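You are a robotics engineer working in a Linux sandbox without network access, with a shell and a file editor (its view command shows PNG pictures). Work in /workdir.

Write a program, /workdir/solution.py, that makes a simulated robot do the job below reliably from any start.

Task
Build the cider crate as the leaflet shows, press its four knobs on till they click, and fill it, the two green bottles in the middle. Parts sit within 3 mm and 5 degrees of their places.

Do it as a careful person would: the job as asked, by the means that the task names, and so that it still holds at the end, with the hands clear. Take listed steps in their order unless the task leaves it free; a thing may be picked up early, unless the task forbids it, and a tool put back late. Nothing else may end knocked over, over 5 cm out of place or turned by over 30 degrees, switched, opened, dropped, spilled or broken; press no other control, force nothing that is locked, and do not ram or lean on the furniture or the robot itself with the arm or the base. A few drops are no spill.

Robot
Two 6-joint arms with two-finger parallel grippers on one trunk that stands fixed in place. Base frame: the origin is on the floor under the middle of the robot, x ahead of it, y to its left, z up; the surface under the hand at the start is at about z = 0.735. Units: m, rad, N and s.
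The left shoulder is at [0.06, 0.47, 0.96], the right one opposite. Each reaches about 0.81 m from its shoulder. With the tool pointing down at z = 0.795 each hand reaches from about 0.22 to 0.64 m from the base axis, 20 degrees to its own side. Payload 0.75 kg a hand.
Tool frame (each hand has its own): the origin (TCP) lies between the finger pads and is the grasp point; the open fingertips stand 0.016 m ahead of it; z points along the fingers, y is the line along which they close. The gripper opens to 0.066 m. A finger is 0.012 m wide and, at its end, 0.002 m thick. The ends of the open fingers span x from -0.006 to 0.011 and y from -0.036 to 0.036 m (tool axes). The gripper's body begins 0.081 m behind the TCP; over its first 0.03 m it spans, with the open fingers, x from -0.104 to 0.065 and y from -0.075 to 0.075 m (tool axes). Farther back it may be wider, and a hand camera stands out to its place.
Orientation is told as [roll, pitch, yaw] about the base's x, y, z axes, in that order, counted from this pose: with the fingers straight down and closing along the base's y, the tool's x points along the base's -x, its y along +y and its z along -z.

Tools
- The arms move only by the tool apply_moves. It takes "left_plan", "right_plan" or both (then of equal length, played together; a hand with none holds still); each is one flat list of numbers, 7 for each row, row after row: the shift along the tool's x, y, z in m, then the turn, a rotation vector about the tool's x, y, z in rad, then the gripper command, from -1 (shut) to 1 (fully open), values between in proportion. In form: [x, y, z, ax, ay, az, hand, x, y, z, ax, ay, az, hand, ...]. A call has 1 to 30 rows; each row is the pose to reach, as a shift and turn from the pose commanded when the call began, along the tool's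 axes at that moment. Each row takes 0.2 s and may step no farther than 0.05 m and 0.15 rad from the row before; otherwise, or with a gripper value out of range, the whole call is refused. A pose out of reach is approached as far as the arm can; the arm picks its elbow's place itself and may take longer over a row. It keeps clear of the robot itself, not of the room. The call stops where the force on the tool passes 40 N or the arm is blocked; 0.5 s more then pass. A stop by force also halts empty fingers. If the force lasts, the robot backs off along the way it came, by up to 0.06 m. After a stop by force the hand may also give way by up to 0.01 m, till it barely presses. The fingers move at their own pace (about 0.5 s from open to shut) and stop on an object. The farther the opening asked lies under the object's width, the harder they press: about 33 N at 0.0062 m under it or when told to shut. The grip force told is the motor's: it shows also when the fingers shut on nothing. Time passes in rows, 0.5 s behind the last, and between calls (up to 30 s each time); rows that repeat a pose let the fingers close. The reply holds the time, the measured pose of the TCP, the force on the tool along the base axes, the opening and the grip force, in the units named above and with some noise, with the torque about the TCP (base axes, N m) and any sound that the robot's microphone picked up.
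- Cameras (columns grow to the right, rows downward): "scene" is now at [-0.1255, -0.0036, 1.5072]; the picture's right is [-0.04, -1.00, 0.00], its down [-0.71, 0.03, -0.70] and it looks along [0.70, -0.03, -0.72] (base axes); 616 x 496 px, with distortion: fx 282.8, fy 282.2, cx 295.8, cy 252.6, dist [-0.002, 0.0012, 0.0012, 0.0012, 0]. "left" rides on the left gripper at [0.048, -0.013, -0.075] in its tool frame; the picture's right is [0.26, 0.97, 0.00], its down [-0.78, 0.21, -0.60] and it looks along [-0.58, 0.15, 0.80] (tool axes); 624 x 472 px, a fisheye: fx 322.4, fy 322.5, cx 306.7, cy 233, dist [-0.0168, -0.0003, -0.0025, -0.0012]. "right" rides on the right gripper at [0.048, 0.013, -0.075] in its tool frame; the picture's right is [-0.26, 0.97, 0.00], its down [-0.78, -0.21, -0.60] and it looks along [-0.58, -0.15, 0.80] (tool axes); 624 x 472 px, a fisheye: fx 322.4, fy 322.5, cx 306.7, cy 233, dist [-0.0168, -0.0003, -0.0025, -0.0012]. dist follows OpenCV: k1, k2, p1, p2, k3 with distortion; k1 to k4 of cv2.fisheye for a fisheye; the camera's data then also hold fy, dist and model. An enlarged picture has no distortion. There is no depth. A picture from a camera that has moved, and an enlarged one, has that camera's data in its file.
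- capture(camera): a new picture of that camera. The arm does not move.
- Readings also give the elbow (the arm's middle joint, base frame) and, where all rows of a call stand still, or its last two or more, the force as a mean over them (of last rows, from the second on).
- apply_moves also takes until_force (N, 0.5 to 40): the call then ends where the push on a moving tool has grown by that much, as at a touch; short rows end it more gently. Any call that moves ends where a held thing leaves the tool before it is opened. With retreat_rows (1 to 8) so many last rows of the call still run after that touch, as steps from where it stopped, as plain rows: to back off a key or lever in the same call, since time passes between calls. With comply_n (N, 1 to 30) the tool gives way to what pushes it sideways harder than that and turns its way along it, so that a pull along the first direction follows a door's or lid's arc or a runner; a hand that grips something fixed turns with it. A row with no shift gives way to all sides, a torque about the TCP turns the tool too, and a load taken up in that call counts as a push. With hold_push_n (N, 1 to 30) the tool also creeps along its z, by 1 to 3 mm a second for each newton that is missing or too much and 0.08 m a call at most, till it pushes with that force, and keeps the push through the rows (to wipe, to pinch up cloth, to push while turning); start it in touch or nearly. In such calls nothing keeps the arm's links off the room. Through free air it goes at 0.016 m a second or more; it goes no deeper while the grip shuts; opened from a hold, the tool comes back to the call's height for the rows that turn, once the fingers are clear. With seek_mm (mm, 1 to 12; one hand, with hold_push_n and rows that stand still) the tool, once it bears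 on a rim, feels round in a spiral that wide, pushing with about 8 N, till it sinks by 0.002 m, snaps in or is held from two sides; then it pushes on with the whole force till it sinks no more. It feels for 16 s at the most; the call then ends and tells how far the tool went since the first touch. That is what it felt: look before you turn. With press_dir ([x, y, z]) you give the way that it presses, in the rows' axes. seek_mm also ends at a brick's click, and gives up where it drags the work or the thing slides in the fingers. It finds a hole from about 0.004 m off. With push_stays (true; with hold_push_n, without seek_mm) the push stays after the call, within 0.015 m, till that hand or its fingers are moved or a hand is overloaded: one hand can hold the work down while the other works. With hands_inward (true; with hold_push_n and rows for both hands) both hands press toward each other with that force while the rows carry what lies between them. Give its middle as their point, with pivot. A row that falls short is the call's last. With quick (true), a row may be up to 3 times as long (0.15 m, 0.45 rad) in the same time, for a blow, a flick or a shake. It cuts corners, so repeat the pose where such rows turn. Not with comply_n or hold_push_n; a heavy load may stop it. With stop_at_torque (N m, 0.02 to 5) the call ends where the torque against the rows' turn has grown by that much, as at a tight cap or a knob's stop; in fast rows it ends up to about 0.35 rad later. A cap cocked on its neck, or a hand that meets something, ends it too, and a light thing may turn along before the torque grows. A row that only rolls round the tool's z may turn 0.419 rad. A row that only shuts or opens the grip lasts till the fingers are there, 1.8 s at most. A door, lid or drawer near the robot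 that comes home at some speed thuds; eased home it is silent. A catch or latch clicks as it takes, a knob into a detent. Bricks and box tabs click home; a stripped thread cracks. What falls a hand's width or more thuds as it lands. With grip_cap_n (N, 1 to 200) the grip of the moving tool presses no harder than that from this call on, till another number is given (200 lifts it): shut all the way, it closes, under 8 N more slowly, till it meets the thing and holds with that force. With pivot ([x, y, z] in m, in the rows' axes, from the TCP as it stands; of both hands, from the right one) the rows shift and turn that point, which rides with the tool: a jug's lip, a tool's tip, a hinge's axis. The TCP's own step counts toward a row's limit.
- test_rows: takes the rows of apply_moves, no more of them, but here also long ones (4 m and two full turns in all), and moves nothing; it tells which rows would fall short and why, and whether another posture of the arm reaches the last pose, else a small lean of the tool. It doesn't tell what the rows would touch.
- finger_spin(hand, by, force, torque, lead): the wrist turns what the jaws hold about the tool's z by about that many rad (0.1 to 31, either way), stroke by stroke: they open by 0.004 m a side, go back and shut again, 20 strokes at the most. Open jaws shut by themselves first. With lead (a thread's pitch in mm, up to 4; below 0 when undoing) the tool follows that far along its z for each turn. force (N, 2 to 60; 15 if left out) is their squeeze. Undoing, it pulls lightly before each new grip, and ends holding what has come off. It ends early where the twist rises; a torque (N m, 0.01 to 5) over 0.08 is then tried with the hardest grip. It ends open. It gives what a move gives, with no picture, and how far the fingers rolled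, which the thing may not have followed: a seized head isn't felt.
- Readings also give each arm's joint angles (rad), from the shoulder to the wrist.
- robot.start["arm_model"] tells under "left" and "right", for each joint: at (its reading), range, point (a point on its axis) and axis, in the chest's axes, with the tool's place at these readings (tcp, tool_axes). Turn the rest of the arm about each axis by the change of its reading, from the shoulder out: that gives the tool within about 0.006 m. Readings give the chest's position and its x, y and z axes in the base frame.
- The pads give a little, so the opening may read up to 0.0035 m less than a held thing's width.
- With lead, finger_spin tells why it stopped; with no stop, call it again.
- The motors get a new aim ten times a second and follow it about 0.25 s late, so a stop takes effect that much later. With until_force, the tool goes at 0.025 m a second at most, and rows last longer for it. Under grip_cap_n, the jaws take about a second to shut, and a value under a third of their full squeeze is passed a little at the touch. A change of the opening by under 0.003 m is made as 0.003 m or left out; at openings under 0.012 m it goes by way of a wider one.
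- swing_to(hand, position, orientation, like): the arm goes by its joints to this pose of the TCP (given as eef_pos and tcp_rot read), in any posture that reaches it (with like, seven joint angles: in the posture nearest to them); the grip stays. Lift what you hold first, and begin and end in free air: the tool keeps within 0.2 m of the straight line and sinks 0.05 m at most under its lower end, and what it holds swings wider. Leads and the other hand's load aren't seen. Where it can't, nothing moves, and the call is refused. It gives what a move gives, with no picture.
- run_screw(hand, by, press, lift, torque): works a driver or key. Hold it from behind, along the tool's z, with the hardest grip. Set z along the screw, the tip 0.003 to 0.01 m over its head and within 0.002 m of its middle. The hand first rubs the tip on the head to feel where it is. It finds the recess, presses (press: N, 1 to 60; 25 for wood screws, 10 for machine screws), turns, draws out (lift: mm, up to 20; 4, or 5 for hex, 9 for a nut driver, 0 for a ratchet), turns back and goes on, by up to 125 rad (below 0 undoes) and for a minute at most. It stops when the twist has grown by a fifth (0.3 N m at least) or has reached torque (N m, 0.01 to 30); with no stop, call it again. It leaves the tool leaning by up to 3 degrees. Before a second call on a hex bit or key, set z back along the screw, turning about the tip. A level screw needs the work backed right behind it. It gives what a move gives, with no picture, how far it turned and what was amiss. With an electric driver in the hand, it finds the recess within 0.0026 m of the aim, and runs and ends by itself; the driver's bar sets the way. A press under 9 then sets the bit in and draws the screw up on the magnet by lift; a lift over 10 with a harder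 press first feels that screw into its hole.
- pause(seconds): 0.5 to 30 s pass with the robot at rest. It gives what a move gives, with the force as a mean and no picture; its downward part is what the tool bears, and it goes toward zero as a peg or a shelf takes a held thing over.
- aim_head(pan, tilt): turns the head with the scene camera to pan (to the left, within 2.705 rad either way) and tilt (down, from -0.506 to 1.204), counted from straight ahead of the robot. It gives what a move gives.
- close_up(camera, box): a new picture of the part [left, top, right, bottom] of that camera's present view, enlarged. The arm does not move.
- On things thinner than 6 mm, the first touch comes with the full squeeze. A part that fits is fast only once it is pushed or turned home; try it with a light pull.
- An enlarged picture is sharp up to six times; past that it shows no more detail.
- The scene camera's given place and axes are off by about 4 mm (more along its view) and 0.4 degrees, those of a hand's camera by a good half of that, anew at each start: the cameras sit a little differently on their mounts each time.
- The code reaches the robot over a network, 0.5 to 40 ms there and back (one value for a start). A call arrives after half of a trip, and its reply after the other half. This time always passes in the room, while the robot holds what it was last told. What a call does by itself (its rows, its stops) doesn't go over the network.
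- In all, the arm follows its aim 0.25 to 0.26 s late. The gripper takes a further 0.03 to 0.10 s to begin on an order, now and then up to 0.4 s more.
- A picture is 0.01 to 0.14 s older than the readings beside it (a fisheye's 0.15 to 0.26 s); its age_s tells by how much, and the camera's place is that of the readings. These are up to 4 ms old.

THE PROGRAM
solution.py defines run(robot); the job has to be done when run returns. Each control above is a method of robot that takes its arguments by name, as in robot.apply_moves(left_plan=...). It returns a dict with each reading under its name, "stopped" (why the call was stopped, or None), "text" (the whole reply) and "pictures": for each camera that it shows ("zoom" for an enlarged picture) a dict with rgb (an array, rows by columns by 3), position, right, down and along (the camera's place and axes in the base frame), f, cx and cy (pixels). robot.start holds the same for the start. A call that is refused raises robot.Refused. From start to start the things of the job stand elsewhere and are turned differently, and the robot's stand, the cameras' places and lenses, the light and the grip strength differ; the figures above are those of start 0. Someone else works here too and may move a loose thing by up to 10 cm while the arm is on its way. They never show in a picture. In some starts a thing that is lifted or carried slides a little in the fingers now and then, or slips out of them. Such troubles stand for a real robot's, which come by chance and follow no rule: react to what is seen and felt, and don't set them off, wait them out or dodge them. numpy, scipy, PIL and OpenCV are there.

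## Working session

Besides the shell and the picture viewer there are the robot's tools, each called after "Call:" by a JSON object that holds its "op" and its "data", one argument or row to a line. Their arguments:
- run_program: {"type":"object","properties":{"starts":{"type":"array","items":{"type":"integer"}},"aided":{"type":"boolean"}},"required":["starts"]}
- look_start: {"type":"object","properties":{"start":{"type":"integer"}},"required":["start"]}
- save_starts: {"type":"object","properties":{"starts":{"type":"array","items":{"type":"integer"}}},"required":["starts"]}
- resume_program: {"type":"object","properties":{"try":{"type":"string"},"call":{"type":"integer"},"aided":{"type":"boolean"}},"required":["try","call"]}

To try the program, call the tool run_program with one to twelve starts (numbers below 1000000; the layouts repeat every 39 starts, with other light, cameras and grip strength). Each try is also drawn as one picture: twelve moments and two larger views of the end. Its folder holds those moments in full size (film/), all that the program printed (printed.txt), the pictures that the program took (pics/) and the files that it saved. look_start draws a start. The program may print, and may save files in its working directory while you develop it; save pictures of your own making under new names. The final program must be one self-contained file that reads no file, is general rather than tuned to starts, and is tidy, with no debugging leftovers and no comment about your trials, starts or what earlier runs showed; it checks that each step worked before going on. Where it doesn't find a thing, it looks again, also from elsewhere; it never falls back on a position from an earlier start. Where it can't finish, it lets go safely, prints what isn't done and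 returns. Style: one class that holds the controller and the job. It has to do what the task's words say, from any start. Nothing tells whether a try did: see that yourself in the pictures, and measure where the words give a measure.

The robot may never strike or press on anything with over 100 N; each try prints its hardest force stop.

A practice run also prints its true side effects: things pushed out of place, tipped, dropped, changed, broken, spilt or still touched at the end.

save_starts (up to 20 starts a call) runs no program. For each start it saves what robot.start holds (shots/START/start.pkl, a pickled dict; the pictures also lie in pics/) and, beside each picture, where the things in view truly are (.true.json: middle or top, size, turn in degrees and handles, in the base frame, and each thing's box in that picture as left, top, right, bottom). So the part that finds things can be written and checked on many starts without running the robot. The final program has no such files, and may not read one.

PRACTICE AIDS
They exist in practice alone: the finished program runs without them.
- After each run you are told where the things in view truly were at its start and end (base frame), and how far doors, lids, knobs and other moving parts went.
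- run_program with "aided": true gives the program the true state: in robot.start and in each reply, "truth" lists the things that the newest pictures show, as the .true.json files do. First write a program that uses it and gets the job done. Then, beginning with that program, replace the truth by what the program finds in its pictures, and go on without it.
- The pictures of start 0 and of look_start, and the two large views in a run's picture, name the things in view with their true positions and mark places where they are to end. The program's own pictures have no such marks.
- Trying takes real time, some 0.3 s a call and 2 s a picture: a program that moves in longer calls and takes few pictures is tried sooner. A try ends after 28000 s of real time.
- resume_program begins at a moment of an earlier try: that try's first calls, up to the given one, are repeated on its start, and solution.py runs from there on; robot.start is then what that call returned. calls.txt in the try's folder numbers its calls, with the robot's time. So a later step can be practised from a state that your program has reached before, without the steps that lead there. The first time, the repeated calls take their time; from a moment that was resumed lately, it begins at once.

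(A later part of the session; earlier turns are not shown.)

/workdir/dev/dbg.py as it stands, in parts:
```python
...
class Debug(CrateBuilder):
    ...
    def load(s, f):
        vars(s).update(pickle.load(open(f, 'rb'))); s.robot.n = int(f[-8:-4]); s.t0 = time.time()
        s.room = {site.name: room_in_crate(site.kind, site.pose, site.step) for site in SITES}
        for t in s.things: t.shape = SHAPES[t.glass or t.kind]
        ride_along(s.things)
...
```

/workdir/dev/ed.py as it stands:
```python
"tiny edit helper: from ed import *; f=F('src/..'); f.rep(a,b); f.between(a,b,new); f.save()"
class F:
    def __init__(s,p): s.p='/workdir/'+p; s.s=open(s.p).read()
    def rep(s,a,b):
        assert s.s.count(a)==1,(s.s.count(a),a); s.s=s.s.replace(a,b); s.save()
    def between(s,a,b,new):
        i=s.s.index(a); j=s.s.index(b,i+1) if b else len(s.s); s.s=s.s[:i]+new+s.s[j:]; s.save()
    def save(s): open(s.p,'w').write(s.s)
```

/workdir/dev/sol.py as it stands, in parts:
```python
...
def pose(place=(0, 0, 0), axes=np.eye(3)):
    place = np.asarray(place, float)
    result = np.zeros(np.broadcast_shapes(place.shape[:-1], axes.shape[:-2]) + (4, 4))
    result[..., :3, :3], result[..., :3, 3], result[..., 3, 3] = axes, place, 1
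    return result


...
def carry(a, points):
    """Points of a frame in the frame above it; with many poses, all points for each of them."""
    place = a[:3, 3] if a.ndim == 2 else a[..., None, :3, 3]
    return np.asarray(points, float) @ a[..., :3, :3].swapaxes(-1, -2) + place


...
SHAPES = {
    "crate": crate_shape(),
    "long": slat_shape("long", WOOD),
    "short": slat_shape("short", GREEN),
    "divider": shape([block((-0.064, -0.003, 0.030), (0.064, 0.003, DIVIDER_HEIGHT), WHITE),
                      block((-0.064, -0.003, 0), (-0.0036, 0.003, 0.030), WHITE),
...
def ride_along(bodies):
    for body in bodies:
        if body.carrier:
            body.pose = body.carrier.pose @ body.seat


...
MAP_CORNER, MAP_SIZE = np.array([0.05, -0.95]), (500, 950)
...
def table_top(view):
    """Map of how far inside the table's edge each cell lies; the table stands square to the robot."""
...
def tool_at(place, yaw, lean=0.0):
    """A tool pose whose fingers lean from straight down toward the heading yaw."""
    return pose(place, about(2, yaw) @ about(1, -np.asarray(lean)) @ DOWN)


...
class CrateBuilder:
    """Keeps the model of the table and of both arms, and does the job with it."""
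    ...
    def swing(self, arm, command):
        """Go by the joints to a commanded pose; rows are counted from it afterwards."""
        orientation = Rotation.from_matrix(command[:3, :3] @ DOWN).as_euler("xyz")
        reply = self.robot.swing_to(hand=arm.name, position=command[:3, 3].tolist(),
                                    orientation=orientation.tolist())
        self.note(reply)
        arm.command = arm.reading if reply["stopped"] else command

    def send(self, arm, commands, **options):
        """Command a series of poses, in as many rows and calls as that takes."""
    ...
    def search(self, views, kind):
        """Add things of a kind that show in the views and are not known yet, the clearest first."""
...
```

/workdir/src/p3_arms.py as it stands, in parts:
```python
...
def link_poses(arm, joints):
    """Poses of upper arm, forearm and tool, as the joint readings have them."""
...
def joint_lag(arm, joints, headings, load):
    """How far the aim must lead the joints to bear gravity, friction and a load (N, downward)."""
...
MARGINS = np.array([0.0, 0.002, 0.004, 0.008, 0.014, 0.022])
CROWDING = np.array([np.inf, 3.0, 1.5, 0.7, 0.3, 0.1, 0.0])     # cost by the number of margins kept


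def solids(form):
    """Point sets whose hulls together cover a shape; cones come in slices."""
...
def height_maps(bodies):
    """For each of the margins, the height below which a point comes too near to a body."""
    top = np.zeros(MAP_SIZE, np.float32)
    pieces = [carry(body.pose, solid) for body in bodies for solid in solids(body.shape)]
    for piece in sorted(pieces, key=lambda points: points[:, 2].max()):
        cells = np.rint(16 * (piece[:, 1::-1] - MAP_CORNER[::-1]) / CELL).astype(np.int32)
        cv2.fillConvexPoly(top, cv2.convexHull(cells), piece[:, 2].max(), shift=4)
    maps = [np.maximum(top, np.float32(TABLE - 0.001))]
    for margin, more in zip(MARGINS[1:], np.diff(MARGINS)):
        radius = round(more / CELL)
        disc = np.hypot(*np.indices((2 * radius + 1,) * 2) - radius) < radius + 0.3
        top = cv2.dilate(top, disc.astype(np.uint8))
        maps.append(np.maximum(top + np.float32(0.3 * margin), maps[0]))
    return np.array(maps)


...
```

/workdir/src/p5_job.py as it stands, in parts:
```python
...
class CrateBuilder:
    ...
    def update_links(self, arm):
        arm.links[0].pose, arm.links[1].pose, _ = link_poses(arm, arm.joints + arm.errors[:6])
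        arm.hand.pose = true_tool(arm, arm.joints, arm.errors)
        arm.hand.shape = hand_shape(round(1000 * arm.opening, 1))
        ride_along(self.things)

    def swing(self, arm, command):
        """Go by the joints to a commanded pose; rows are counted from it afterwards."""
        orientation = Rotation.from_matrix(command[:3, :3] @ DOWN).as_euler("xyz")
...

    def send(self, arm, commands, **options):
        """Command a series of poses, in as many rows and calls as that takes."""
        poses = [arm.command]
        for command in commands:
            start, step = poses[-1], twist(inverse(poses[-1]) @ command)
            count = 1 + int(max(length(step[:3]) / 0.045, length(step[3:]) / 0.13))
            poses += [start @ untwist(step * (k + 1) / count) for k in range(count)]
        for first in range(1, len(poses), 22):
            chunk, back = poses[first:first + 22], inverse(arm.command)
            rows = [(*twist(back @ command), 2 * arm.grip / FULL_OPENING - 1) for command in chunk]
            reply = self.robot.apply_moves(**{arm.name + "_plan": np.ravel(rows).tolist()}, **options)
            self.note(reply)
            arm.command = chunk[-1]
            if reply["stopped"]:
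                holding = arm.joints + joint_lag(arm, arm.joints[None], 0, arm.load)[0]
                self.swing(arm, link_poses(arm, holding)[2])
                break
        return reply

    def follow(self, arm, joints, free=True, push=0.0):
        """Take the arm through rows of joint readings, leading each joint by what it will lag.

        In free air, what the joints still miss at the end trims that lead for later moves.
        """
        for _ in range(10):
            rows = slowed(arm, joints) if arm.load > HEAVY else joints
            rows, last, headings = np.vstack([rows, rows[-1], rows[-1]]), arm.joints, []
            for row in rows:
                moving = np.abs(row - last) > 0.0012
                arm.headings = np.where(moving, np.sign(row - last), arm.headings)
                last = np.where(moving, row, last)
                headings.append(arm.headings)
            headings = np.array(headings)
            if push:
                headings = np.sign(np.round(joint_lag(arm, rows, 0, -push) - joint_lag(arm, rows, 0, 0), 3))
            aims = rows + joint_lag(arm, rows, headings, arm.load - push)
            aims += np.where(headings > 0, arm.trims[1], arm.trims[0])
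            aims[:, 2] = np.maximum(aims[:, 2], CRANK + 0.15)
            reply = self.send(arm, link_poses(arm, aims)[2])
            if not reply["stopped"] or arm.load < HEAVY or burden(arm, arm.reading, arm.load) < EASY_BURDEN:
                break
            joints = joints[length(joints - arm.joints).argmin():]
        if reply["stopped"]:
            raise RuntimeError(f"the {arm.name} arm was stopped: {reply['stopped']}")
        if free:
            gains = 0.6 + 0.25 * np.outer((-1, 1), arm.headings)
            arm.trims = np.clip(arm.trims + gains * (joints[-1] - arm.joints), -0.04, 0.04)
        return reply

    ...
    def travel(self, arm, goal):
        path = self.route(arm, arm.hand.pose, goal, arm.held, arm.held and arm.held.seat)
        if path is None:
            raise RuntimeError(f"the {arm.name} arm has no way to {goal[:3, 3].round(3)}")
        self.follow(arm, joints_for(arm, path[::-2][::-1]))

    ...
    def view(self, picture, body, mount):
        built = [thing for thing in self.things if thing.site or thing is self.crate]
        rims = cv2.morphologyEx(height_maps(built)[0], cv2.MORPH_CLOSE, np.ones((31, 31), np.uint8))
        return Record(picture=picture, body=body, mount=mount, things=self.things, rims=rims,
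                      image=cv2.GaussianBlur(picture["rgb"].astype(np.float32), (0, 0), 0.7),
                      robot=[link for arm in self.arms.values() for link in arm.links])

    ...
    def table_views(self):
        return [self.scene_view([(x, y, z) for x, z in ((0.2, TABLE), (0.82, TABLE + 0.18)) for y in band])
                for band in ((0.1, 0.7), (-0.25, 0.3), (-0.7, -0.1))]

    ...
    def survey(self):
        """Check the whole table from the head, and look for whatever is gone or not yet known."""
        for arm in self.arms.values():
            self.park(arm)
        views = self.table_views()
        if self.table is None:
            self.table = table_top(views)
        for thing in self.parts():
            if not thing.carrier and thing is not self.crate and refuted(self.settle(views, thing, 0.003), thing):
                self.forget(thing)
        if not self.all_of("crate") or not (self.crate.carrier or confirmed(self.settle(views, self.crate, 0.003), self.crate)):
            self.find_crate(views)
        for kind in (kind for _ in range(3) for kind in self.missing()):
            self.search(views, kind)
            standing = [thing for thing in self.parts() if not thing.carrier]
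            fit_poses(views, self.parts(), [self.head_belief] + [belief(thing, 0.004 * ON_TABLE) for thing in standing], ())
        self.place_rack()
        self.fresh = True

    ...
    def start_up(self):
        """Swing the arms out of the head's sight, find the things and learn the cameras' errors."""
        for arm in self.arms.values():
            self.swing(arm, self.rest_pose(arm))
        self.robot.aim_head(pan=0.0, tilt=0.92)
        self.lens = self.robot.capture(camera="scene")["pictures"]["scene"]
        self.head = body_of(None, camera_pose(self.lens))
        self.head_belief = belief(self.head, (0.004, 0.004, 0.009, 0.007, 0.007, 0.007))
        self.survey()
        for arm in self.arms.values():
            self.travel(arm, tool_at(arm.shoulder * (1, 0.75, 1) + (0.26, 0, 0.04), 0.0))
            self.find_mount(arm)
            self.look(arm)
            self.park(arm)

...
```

```bash
cd /workdir && ls runs/028_start43 | grep -v look_ | grep -v truth_ | grep -v state_ | head -20; sed -n 20,23p runs/028_start43/calls.txt | cut -c1-300; grep -n "TROUBLE" runs/028_start43/log.txt | head -3; python - <<'E'
import pickle,sys,numpy as np
sys.path.insert(0,'dev')
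from sol import *
for n in range(39):
    L,t=pickle.load(open(f'lay/{n}.pkl','rb'))
    xs=[(carry(P,SHAPES[g or k].points)[:,0].min(),k) for k,g,P in L]
    r=[P for k,g,P in L if k=='rack']
    print(n,'%.3f %s'%min(xs),'rack %.3f %.3f'%tuple(r[0][:2,3]) if r else None,end=' | ')
E
```

```text
calls.txt
film
film.png
log.txt
moves.pkl
pics
printed.txt
solution.py
table_0007.pkl
table_0518.pkl
table_0529.pkl
table_0540.pkl
table_0552.pkl
table_0563.pkl
table_0575.pkl
things.txt
20 51.0 s apply_moves
21 52.1 s apply_moves
22 53.0 s apply_moves
23 54.7 s apply_moves
553:[511 753s] TROUBLE RuntimeError('the fingers did not get down round a knob') 
567:[522 776s] TROUBLE RuntimeError('the fingers did not get down round a knob') 
581:[533 801s] TROUBLE RuntimeError('the fingers did not get down round a knob') 
0 0.255 long rack 0.338 -0.203 | 1 0.258 knob rack 0.344 -0.205 | 2 0.268 long rack 0.340 -0.251 | 3 0.238 long rack 0.338 -0.201 | 4 0.238 knob rack 0.337 -0.111 | 5 0.301 long rack 0.386 -0.201 | 6 0.249 long rack 0.338 -0.203 | 7 0.257 long rack 0.335 -0.106 | 8 0.228 long rack 0.336 -0.102 | 9 0.312 long rack 0.387 -0.254 | 10 0.261 knob rack 0.342 -0.203 | 11 0.254 long rack 0.335 -0.107 | 12 0.264 long rack 0.340 -0.205 | 13 0.245 long rack 0.345 -0.159 | 14 0.247 knob rack 0.336 -0.104 | 15 0.254 long rack 0.346 -0.205 | 16 0.254 long rack 0.345 -0.106 | 17 0.258 long rack 0.345 -0.204 | 18 0.253 long rack 0.345 -0.253 | 19 0.253 knob rack 0.340 -0.308 | 20 0.258 knob rack 0.340 -0.311 | 21 0.260 knob rack 0.340 -0.156 | 22 0.294 knob rack 0.396 -0.055 | 23 0.276 long rack 0.342 -0.101 | 24 0.252 knob rack 0.341 -0.206 | 25 0.310 knob rack 0.387 -0.160 | 26 0.262 knob rack 0.343 -0.105 | 27 0.297 long rack 0.392 -0.254 | 28 0.259 long rack 0.344 -0.207 | 29 0.251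 long rack 0.342 -0.209 | 30 0.256 long rack 0.344 -0.108 | 31 0.238 long rack 0.341 -0.254 | 32 0.281 long rack 0.347 -0.206 | 33 0.250 long rack 0.340 -0.104 | 34 0.363 long rack 0.440 -0.156 | 35 0.297 long rack 0.389 -0.098 | 36 0.254 knob rack 0.339 -0.153 | 37 0.292 knob rack 0.394 -0.254 | 38 0.245 knob rack 0.343 -0.198 | 
```

```bash
cd /workdir && cat > dev/x8.py <<'E'
def run(robot):
    b=CrateBuilder(robot); a=b.arms['right']
    b.swing(a, tool_at((0.3,-0.245,0.95),-0.6,0.87))
    for z in (0.85,0.80,0.78,0.76):
        r=b.send(a,[tool_at((0.27,-0.245,z),-0.6,0.87)]); print(z,{k:v for k,v in r.items() if k not in('pictures','text') and not k.startswith('left')}.keys() if z==.85 else '', a.reading[:3,3].round(4)); print([l for l in r['text'].split('\n') if not l.startswith(('left','right','chest'))])
    r=b.send(a,[tool_at((0.3,-0.245,0.95),-0.6,0.87)]); print(a.reading[:3,3].round(4))
    b.swing(a, tool_at((0.3,-0.245,0.95),-0.6,0.87)); print(a.reading[:3,3].round(4))
    for x in (0.6,0.66,0.72):
        r=b.send(a,[tool_at((x,-0.245,0.95),0,0)]); print(x, a.reading[:3,3].round(4)); print([l for l in r['text'].split('\n') if not l.startswith(('left','right','chest'))])
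    r=b.send(a,[tool_at((0.3,-0.245,0.95),-0.6,0.87)]); print(a.reading[:3,3].round(4))
E
cat dev/mk.py; python dev/mk.py x8
```

```text
"concatenate the parts into dev/sol.py (importable) ; with args: also write solution.py with the extra dev files appended"
import sys,glob
src=''.join(open(f).read() for f in sorted(glob.glob('/workdir/src/p*.py')))
open('/workdir/dev/sol.py','w').write(src)
if len(sys.argv)>1:
    open('/workdir/solution.py','w').write(src+''.join('\n\n'+open(f'/workdir/dev/{n}.py').read() for n in sys.argv[1:] if n!='final'))
```

Call:
{"op": "run_program", "data": {
  "starts": [34]
}}

```text
start 34: the program ran to its end; ended at 15 s after 11 calls; force stops 0; side effects: none; picture: runs/030_start34/film.png
truly, at the start (base frame, m): crate floor middle [0.614, 0.122, 0.785], turned -1.0 degrees; short slat middle [0.636, 0.247, 0.744], turned 0.0 degrees; long slat middle [0.4, 0.373, 0.744], turned -91.0 degrees; short slat middle [0.628, 0.314, 0.744], turned -1.0 degrees; long slat middle [0.45, 0.38, 0.744], turned -95.0 degrees; short slat middle [0.639, 0.466, 0.744], turned 58.0 degrees; long slat middle [0.385, 0.09, 0.744], turned -95.0 degrees; short slat middle [0.536, 0.432, 0.744], turned -102.0 degrees; long slat middle [0.445, 0.054, 0.744], turned -92.0 degrees; cross divider middle [0.44, -0.13, 0.773], turned 0.0 degrees; cross divider middle [0.44, -0.18, 0.773], turned 0.0 degrees; stubby cider bottle middle [0.568, -0.149, 0.82], turned -106.0 degrees; stubby apple juice bottle middle [0.574, -0.255, 0.82], turned -90.0 degrees; stubby cider bottle middle [0.59, -0.374, 0.82], turned -87.0 degrees; stubby cider bottle middle [0.661, -0.103, 0.82], turned -110.0 degrees; stubby apple juice bottle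 middle [0.755, -0.252, 0.82], turned -125.0 degrees
truly, at the end (base frame, m): crate floor middle [0.614, 0.122, 0.785], turned -1.0 degrees; short slat middle [0.636, 0.247, 0.744], turned 0.0 degrees; long slat middle [0.4, 0.373, 0.744], turned -91.0 degrees; short slat middle [0.628, 0.314, 0.744], turned -1.0 degrees; long slat middle [0.45, 0.38, 0.744], turned -95.0 degrees; short slat middle [0.639, 0.466, 0.744], turned 58.0 degrees; long slat middle [0.385, 0.09, 0.744], turned -95.0 degrees; short slat middle [0.536, 0.432, 0.744], turned -102.0 degrees; long slat middle [0.445, 0.054, 0.744], turned -92.0 degrees; cross divider middle [0.44, -0.13, 0.773], turned 0.0 degrees; cross divider middle [0.44, -0.18, 0.773], turned 0.0 degrees; stubby cider bottle middle [0.568, -0.149, 0.82], turned -106.0 degrees; stubby apple juice bottle middle [0.574, -0.255, 0.82], turned -90.0 degrees; stubby cider bottle middle [0.59, -0.374, 0.82], turned -87.0 degrees; stubby cider bottle middle [0.661, -0.103, 0.82], turned -110.0 degrees; stubby apple juice bottle middle [0.755, -0.252, 0.82], turned -125.0 degrees
0.85 dict_keys(['stopped', 'time', 'right_eef_pos', 'right_tcp_rot', 'right_contact_force', 'right_torque', 'right_opening', 'right_gripper_force', 'right_joint angles', 'right_elbow', "right joints allow a turn about the tool's z of", 'chest position', 'chest axes', 'head pan, tilt']) [ 0.2705 -0.2455  0.8492]
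['time: 3.2', 'head pan, tilt: [0.007, 0.731]']
0.8  [ 0.2693 -0.2477  0.8015]
['time: 4.1', 'head pan, tilt: [0.007, 0.731]']
0.78  [ 0.2694 -0.2476  0.8011]
['time: 4.8', 'head pan, tilt: [0.007, 0.731]']
0.76  [ 0.2694 -0.2476  0.8011]
['time: 5.5', 'head pan, tilt: [0.007, 0.731]']
[ 0.2987 -0.2468  0.9834]
[ 0.2984 -0.245   0.9492]
0.6 [ 0.5915 -0.2473  0.9431]
['time: 10.3', 'head pan, tilt: [0.007, 0.731]']
0.66 [ 0.5904 -0.2478  0.9396]
['time: 11.0', 'head pan, tilt: [0.007, 0.731]']
0.72 [ 0.5913 -0.2473  0.9413]
['time: 11.7', 'head pan, tilt: [0.007, 0.731]']
[ 0.1727 -0.2416  0.9382]
```

```bash
cd /workdir; cat > dev/t8.py <<'E'
import re,sys,glob
for d in sorted(glob.glob(sys.argv[1])):
    L=open(d+'/log.txt').read().split('\n'); i=0; out=[]
    while i<len(L):
        if ' PRESS ' in L[i]:
            j=i
            while j<len(L) and 'PRESSED' not in L[j]: j+=1
            seg=L[i:j+1]; P=[l for l in seg if ' push ' in l]
            low=[l for l in seg if 'lower' in l]
            def f(l):
                m=re.search(r'z ([\d.]+) miss \[([^\]]*)\] \[([^\]]*)\] F \[([^\]]*)\].*push (\d+)',l); return '%s:%s'%(m[5],'%.0f'%float(m[4].split()[2]))
            last=re.search(r'miss \[([^\]]*)\] \[([^\]]*)\] F \[([^\]]*)\]',P[-1]) if P else None
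            print(d[-7:],re.search(r'\[(\d+)',L[i])[1],P[0].split()[2] if P else '', 'ends',re.sub(' +',' ',re.search(r'ends \[([^\]]*)',low[0])[1]) if low else '', '|',' '.join(f(l) for l in P),'| miss',re.sub(' +',' ',last[1]) if last else '','F',re.sub(' +',' ',last[3]) if last else '','STOP'*any('STOPPED' in l for l in seg),'snap'*any('snap' in l for l in seg))
            i=j
        i+=1
E
python dev/t8.py 'runs/02[78]_*'
```

```text
_start1 440 l ends  1.7 -3.1 2.5 | 8:11 | miss -1. -0.1 -2.3 F  1.5 0.3 11.1  snap
_start1 479 l ends  1.5 -2.7 2.4 | 8:12 13:15 18:19 22:23 | miss  0.2 -0. -2.4 F -1.4 1.6 22.6  snap
_start1 522 r ends 0.4 1. 2.5 | 8:13 13:16 | miss -0.3 -0.4 -1.4 F -3.5 -2.4 15.6  snap
_start1 557 r ends 0.1 0.7 1.5 | 8:12 | miss  0.1 -0.6 -1.7 F  0. 4. 12.1  snap
_start5 641 l ends -0.5 -0.2 1.  | 8:8 13:16 | miss -1.3 1.4 -1.9 F  4.2 -4.1 16.1  snap
_start5 708 r ends -1.6 -0.2 0.3 | 8:10 13:18 18:25 22:24 | miss -1.3 -1.6 -1.8 F  2.6 1.6 24.   snap
_start5 747 r ends 0.7 1.2 1.9 | 8:13 13:17 18:18 | miss -13.8 -0. -7.1 F  1.8 5.2 18.   snap
_start5 782 r ends  0.3 -0.2 1.5 | 8:14 | miss -0.6 -0.7 -1.1 F  3.6 3.8 13.5  snap
start43 452 l ends -0.3 0.7 0.1 | 8:16 | miss  0.1 0. -1.4 F  7.3 -5.3 16.4  snap
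start43 491 l ends  0.4 -0.6 0.6 | 8:12 13:19 18:24 | miss -0.1 0.5 -1.8 F  4.7 -4.7 23.5  snap
start50 447 l ends  0.6 -0.3 1.1 | 8:12 | miss -0.5 0.6 -1.  F  1.6 -0.4 11.6  snap
start50 486 l ends  1.1 -0.5 2.7 | 8:15 13:21 | miss -0.2 0.5 -0.9 F -1. 1.4 21.4  snap
start50 528 l ends  2.6 -2.2 3.3 | 8:10 13:15 | miss -1.3 1.5 -3.1 F  8.7 -8.3 15.1  snap
start50 565 r ends 0.2 0.8 0.8 | 8:14 13:18 | miss -0.1 0. -1.6 F  1.1 0.3 17.6  snap
start55 459 l ends 0.2 0.2 0.1 | 8:12 | miss -0.5 1. -1.2 F  6.9 -3.7 12.2  snap
start55 498 l ends  0.6 -1.6 1.7 | 8:10 13:15 18:20 | miss -0.4 0.7 -2.6 F  3.3 -3.1 20.   snap
start55 536 r ends 0.5 0.1 2.3 | 8:11 | miss -1.6 -1.4 -1.6 F -1.1 -3.8 11.1  snap
start55 569 r ends 0.5 0.8 2.1 | 8:12 13:18 18:22 | miss  0.3 -0.8 -1.8 F  4.6 6. 22.   snap
start57 502 r ends -0.5 0.1 1.4 | 8:12 13:15 18:21 22:23 26:29 30:34 34:35 | miss -2.6 1.5 -1.6 F 10.3 -5.4 34.8 STOP 
start57 525 r ends  0.4 -0.6 0.  | 8:12 13:17 | miss -0.3 -0.1 -1.5 F  3.6 -0.7 17.4  snap
start57 559 r ends  0.6 -0.1 1.  | 8:14 | miss -0.2 -0.2 -1.5 F  1. 0.1 13.5  snap
start57 588 r ends -0.6 -1.2 0.8 | 8:13 13:18 18:18 | miss -0.8 0.6 -1.5 F  4.1 -4.9 18.3  snap
start57 623 r ends -0.1 -0.5 1.4 | 8:13 13:16 18:21 22:24 26:27 30:32 | miss -1.5 2.5 -1.4 F  5.5 -8.6 32.1 STOP snap
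start57 645 r ends  0.1 -0.3 -0.4 | 8:15 13:19 18:21 22:26 26:30 | miss -0.1 -0.4 -0.5 F  0.1 2.4 30.5 STOP 
start57 665 r ends -0.6 -0.4 -0.2 | 8:14 13:22 18:21 22:25 26:30 30:36 | miss -0.2 -0.2 -0.6 F  5.1 -2.2 36.  STOP 
start57 686 r ends -0.3 0.4 -0.1 | 8:14 13:18 18:24 22:26 26:27 30:34 34:39 | miss -0.1 -0.1 -0.6 F  6.9 -3.1 38.9 STOP 
start57 708 r ends 0.3 0. 0.5 | 8:7 13:14 18:18 22:19 26:25 30:26 34:31 38:34 | miss -3.7 1.7 -0.6 F  9.3 -5.3 34.4  
start57 731 r ends -0.5 0. 0.5 | 8:12 13:14 18:21 22:23 26:33 30:33 34:37 | miss -2.1 0.9 -0.7 F  8.7 -5.2 37.3 STOP 
start57 753 r ends  0.2 -0.5 -0.1 | 8:15 13:20 18:22 22:27 26:32 30:36 34:38 | miss -0.4 -0. -0.5 F  2.8 -1. 38.4 STOP 
start61 458 l ends 0.1 0.1 1.4 | 8:13 13:19 18:23 22:29 26:32 30:35 | miss -0.5 2.1 -1.3 F  5.5 -5.8 34.7 STOP 
start61 480 l ends  0.3 -0.1 0.8 | 8:13 13:16 18:22 | miss -0.3 0.7 -1.8 F  7. -3.1 22.1  snap
start61 519 l ends -0.7 -0.2 0.7 | 8:15 13:18 18:24 | miss  0.2 0.1 -1.2 F  4.7 -5.3 24.3  snap
start61 556 l ends 1.3 1.1 1.7 | 8:13 | miss -0.7 1.2 -1.8 F  4.7 -5. 13.3  snap
start61 594 r ends -0.3 -0.3 0.8 | 8:12 13:19 | miss -0.2 -0.4 -1.2 F  4.7 10.8 18.6  snap
start62 446 l ends 1.7 0.7 1.8 | 8:12 | miss -0.4 0.5 -1.5 F -1. 1.3 12.4  snap
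start62 481 l ends -0. -0.7 2.1 | 8:15 13:19 | miss -0.2 1.4 -1.  F -0.8 -0.3 19.1  snap
start62 546 r ends 1.3 2.1 2.2 | 8:11 13:17 18:20 | miss  0.5 0.9 -2.6 F -1.6 -8.2 20.3  snap
start66 469 r ends  0.5 -0.7 2.4 | 8:10 13:16 18:21 22:28 26:29 30:35 | miss -3. -4.5 -1.8 F  4.1 2.7 34.7 STOP snap
start66 492 r ends 0.6 0.9 1.9 | 8:11 13:16 18:20 22:27 26:30 | miss -0.7 -3.6 -1.6 F  9.2 8.3 29.6 STOP 
start66 514 r ends 0.1 1.6 1.2 | 8:13 13:18 18:22 22:29 26:33 | miss -0.1 -3.4 -0.2 F  8. 0.6 33.4 STOP 
start66 537 r ends 0.1 0.8 1.1 | 8:11 13:20 18:22 | miss  0.8 -2.5 -0.3 F  0.5 -6.1 22.  STOP 
start66 557 r ends 1.6 0.8 1.8 | 8:15 13:21 18:30 22:35 | miss  1.6 -3.7 -0.5 F 11.5 4.3 35.  STOP 
start66 578 r ends -1.3 0.6 1.9 | 8:11 13:15 18:22 22:28 26:33 | miss -0.6 -4. -1.7 F 15.7 12.2 32.6 STOP 
start66 603 r ends  0.9 -0.6 1.5 | 8:11 13:16 18:20 22:26 26:33 | miss -0.5 -3.4 -1.  F 13.1 10.4 32.6 STOP 
```

```bash
cd /workdir && python - <<'E'
import sys; sys.path.insert(0,'/workdir/dev')
from ed import *
f=F('src/p5_job.py')
f.rep("""        views = self.table_views()
        if self.table is None:
            self.table = table_top(views)
""","""        views = self.table_views()
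""")
f.rep("""        self.survey()
        for arm in self.arms.values():
            self.travel(arm, tool_at(arm.shoulder * (1, 0.75, 1)""","""        overview = self.view(self.lens, self.head, pose())
        self.table = table_top(overview)
        self.survey()
        self.table = table_top(overview)
        for arm in self.arms.values():
            self.travel(arm, tool_at(arm.shoulder * (1, 0.75, 1)""")
f.rep("""            if reply["stopped"]:
                holding = arm.joints + joint_lag(arm, arm.joints[None], 0, arm.load)[0]
                self.swing(arm, link_poses(arm, holding)[2])
                break
""","""            if reply["stopped"]:
                self.stay(arm)
                break
""")
f.rep('''    def send(self, arm, commands''','''    def stay(self, arm):
        """Command the arm to where it is; a stop or a pose out of reach leaves its command unknown."""
        self.swing(arm, link_poses(arm, arm.joints + joint_lag(arm, arm.joints[None], 0, arm.load)[0])[2])

    def send(self, arm, commands''')
f.rep("""        if free:
            gains""","""        if free and np.abs(joints[-1] - arm.joints).max() > 0.15:
            raise RuntimeError(f"the {arm.name} arm fell short")
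        if free:
            gains""")
f.rep("""        for arm in self.arms.values():
            thing = arm.held
            if thing and arm.opening""","""        for arm in self.arms.values():
            thing, arm.trims = arm.held, np.zeros((2, 6))
            if thing and arm.opening""")
f.rep("""                ride_along(self.things)
            if not arm.held:
                self.set_grip""","""                ride_along(self.things)
            self.stay(arm)
            if not arm.held:
                self.set_grip""")
f=F('src/p3_arms.py')
f.rep('''    """For each of the margins, the height below which a point comes too near to a body."""
    top = np.zeros(MAP_SIZE, np.float32)
    pieces = [carry(body.pose, solid) for body in bodies for solid in solids(body.shape)]
''','''    """For each of the margins, the height below which a point comes too near to a body or the robot."""
    top = np.zeros(MAP_SIZE, np.float32)
    pieces = [PLATFORM] + [carry(body.pose, solid) for body in bodies for solid in solids(body.shape)]
''')
f.rep('''CROWDING = np.array([np.inf, 3.0, 1.5, 0.7, 0.3, 0.1, 0.0])     # cost by the number of margins kept
''','''CROWDING = np.array([np.inf, 3.0, 1.5, 0.7, 0.3, 0.1, 0.0])     # cost by the number of margins kept
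PLATFORM = np.array(list(product((0, 0.2), (-0.7, 0.7), [0.832])))   # the robot's own, under its arms
''')
E
grep -E "WAY|TROUBLE|SURVEY|PLACED|REHEARSE" runs/028_start49/log.txt | sed -E 's/ +/ /g; s/ tilt 0.0//g; s/ 0.7350//g; s/ yaw//g' | cut -c1-210
```

```text
[7 5s] SURVEY head [ 0.6 -0.3 1.3 2.9 -3.3 3.4] new 23 gone [] moved [] missing []
[15 32s] REHEARSE (0.4740 -0.5560 165.0) 2000.0 0s
[15 32s] REHEARSE (0.4740 -0.5920 90.0) 2000.0 0s
[15 32s] REHEARSE (0.4560 -0.5740 30.0) 2000.0 0s
[15 32s] REHEARSE (0.4920 -0.5740 30.0) 2000.0 0s
[15 32s] REHEARSE (0.4560 -0.5920 0.0) 2000.0 0s
[15 32s] REHEARSE (0.4380 -0.6280 0.0) 2000.0 0s
[15 32s] REHEARSE (0.4200 -0.5920 90.0) 2000.0 0s
[15 32s] REHEARSE (0.4740 -0.6280 0.0) 2000.0 0s
[15 32s] REHEARSE (0.4200 -0.5920 15.0) 2000.0 0s
[15 32s] REHEARSE (0.4380 -0.5740 150.0) 2000.0 0s
[15 32s] REHEARSE (0.4920 -0.5920 0.0) 2000.0 0s
[15 32s] REHEARSE (0.4200 -0.5560 15.0) 2000.0 0s
[15 32s] REHEARSE (0.4020 -0.6280 0.0) 2000.0 0s
[15 32s] REHEARSE (0.3840 -0.5920 15.0) 2000.0 0s
[15 32s] REHEARSE (0.3840 -0.5920 90.0) 2000.0 0s
[15 32s] REHEARSE (0.5100 -0.5920 90.0) 2000.0 0s
[15 32s] REHEARSE (0.3300 0.0200 90.0) 49.9 35s
[15 32s] WAY left long - RELAY cost 3.4 lean 0 (0.3508 0.0248 -96.3) (0.5900 0.4000 -0.0)
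[35 72s] WAY right long - RELAY cost 3.5 lean 0 (0.2922 0.0233 -87.7) (0.3900 -0.5000 180.0)
[60 115s] WAY right short - RELAY cost 4.8 lean 30 (0.4139 0.0534 -86.0) (0.5900 -0.5250 -150.0)
[83 151s] WAY left crate - RELAY cost 6.0 lean 42 (0.5450 0.0188 -89.8) (0.3300 0.0200 -90.0)
[109 196s] WAY right divider (0, 0.034, 0) cost 0.5 lean 12 (0.3383 -0.1777 0.7430 0.2) (0.3313 -0.0133 0.7490 0.1)
[184 280s] TROUBLE RuntimeError('a divider does not go down') 
[191 290s] SURVEY head [ 0.6 -0.3 1.3 2.9 -3.3 3.4] new [] gone [] moved [] missing []
[191 290s] REHEARSE (0.3347 0.0185 0.7349 -88.8) 27.8 8s
[191 290s] REHEARSE (0.3660 0.0200 120.0) 2000.0 0s
[191 290s] REHEARSE (0.3480 0.0020 75.0) 2000.0 0s
[191 290s] REHEARSE (0.3840 0.0020 30.0) 2000.0 0s
[191 290s] WAY right divider (0, -0.034, 0) cost 0.0 lean 13 (0.2924 -0.5573 0.9877 -1.7 tilt 12.7) (0.3340 0.0525 0.7489 1.2)
[219 324s] PLACED divider True [ 1.2 -3.6 5.2] tilt 6.8
[219 324s] WAY right divider (0, 0.034, 0) cost 0.6 lean 12 (0.3386 -0.2278 0.7430 -179.8) (0.3379 -0.0135 0.7489 -178.3)
[271 378s] TROUBLE RuntimeError('a crate is not where it was') 
[278 389s] SURVEY head [ 0.6 -0.3 1.3 2.9 -3.3 3.4] new [] gone [] moved [] missing []
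[278 389s] TROUBLE in recover RuntimeError('the crate is not to be seen')
[283 411s] SURVEY head [ 0.6 -0.3 1.3 2.9 -3.3 3.4] new [] gone [] moved [] missing []
[283 411s] TROUBLE in recover RuntimeError('the crate is not to be seen')
[289 436s] SURVEY head [ 0.6 -0.3 1.3 2.9 -3.3 3.4] new [] gone [] moved [] missing []
[289 436s] TROUBLE in recover RuntimeError('the crate is not to be seen')
[294 456s] SURVEY head [ 0.6 -0.3 1.3 2.9 -3.3 3.4] new [] gone [] moved [] missing []
[294 456s] TROUBLE in recover RuntimeError('the crate is not to be seen')
[300 481s] SURVEY head [ 0.6 -0.3 1.3 2.9 -3.3 3.4] new [] gone [] moved [] missing []
[300 481s] TROUBLE in recover RuntimeError('the crate is not to be seen')
[305 503s] SURVEY head [ 0.6 -0.3 1.3 2.9 -3.3 3.4] new [] gone [] moved [('crate', [-9.6, -0.3])] missing []
[305 503s] TROUBLE in recover RuntimeError('the crate is not to be seen')
[305 503s] WAY right divider - RELAY cost 0.8 lean 12 (0.2817 -0.5559 1.0078 177.8 tilt 12.0) (0.3650 -0.6250 -150.0)
```

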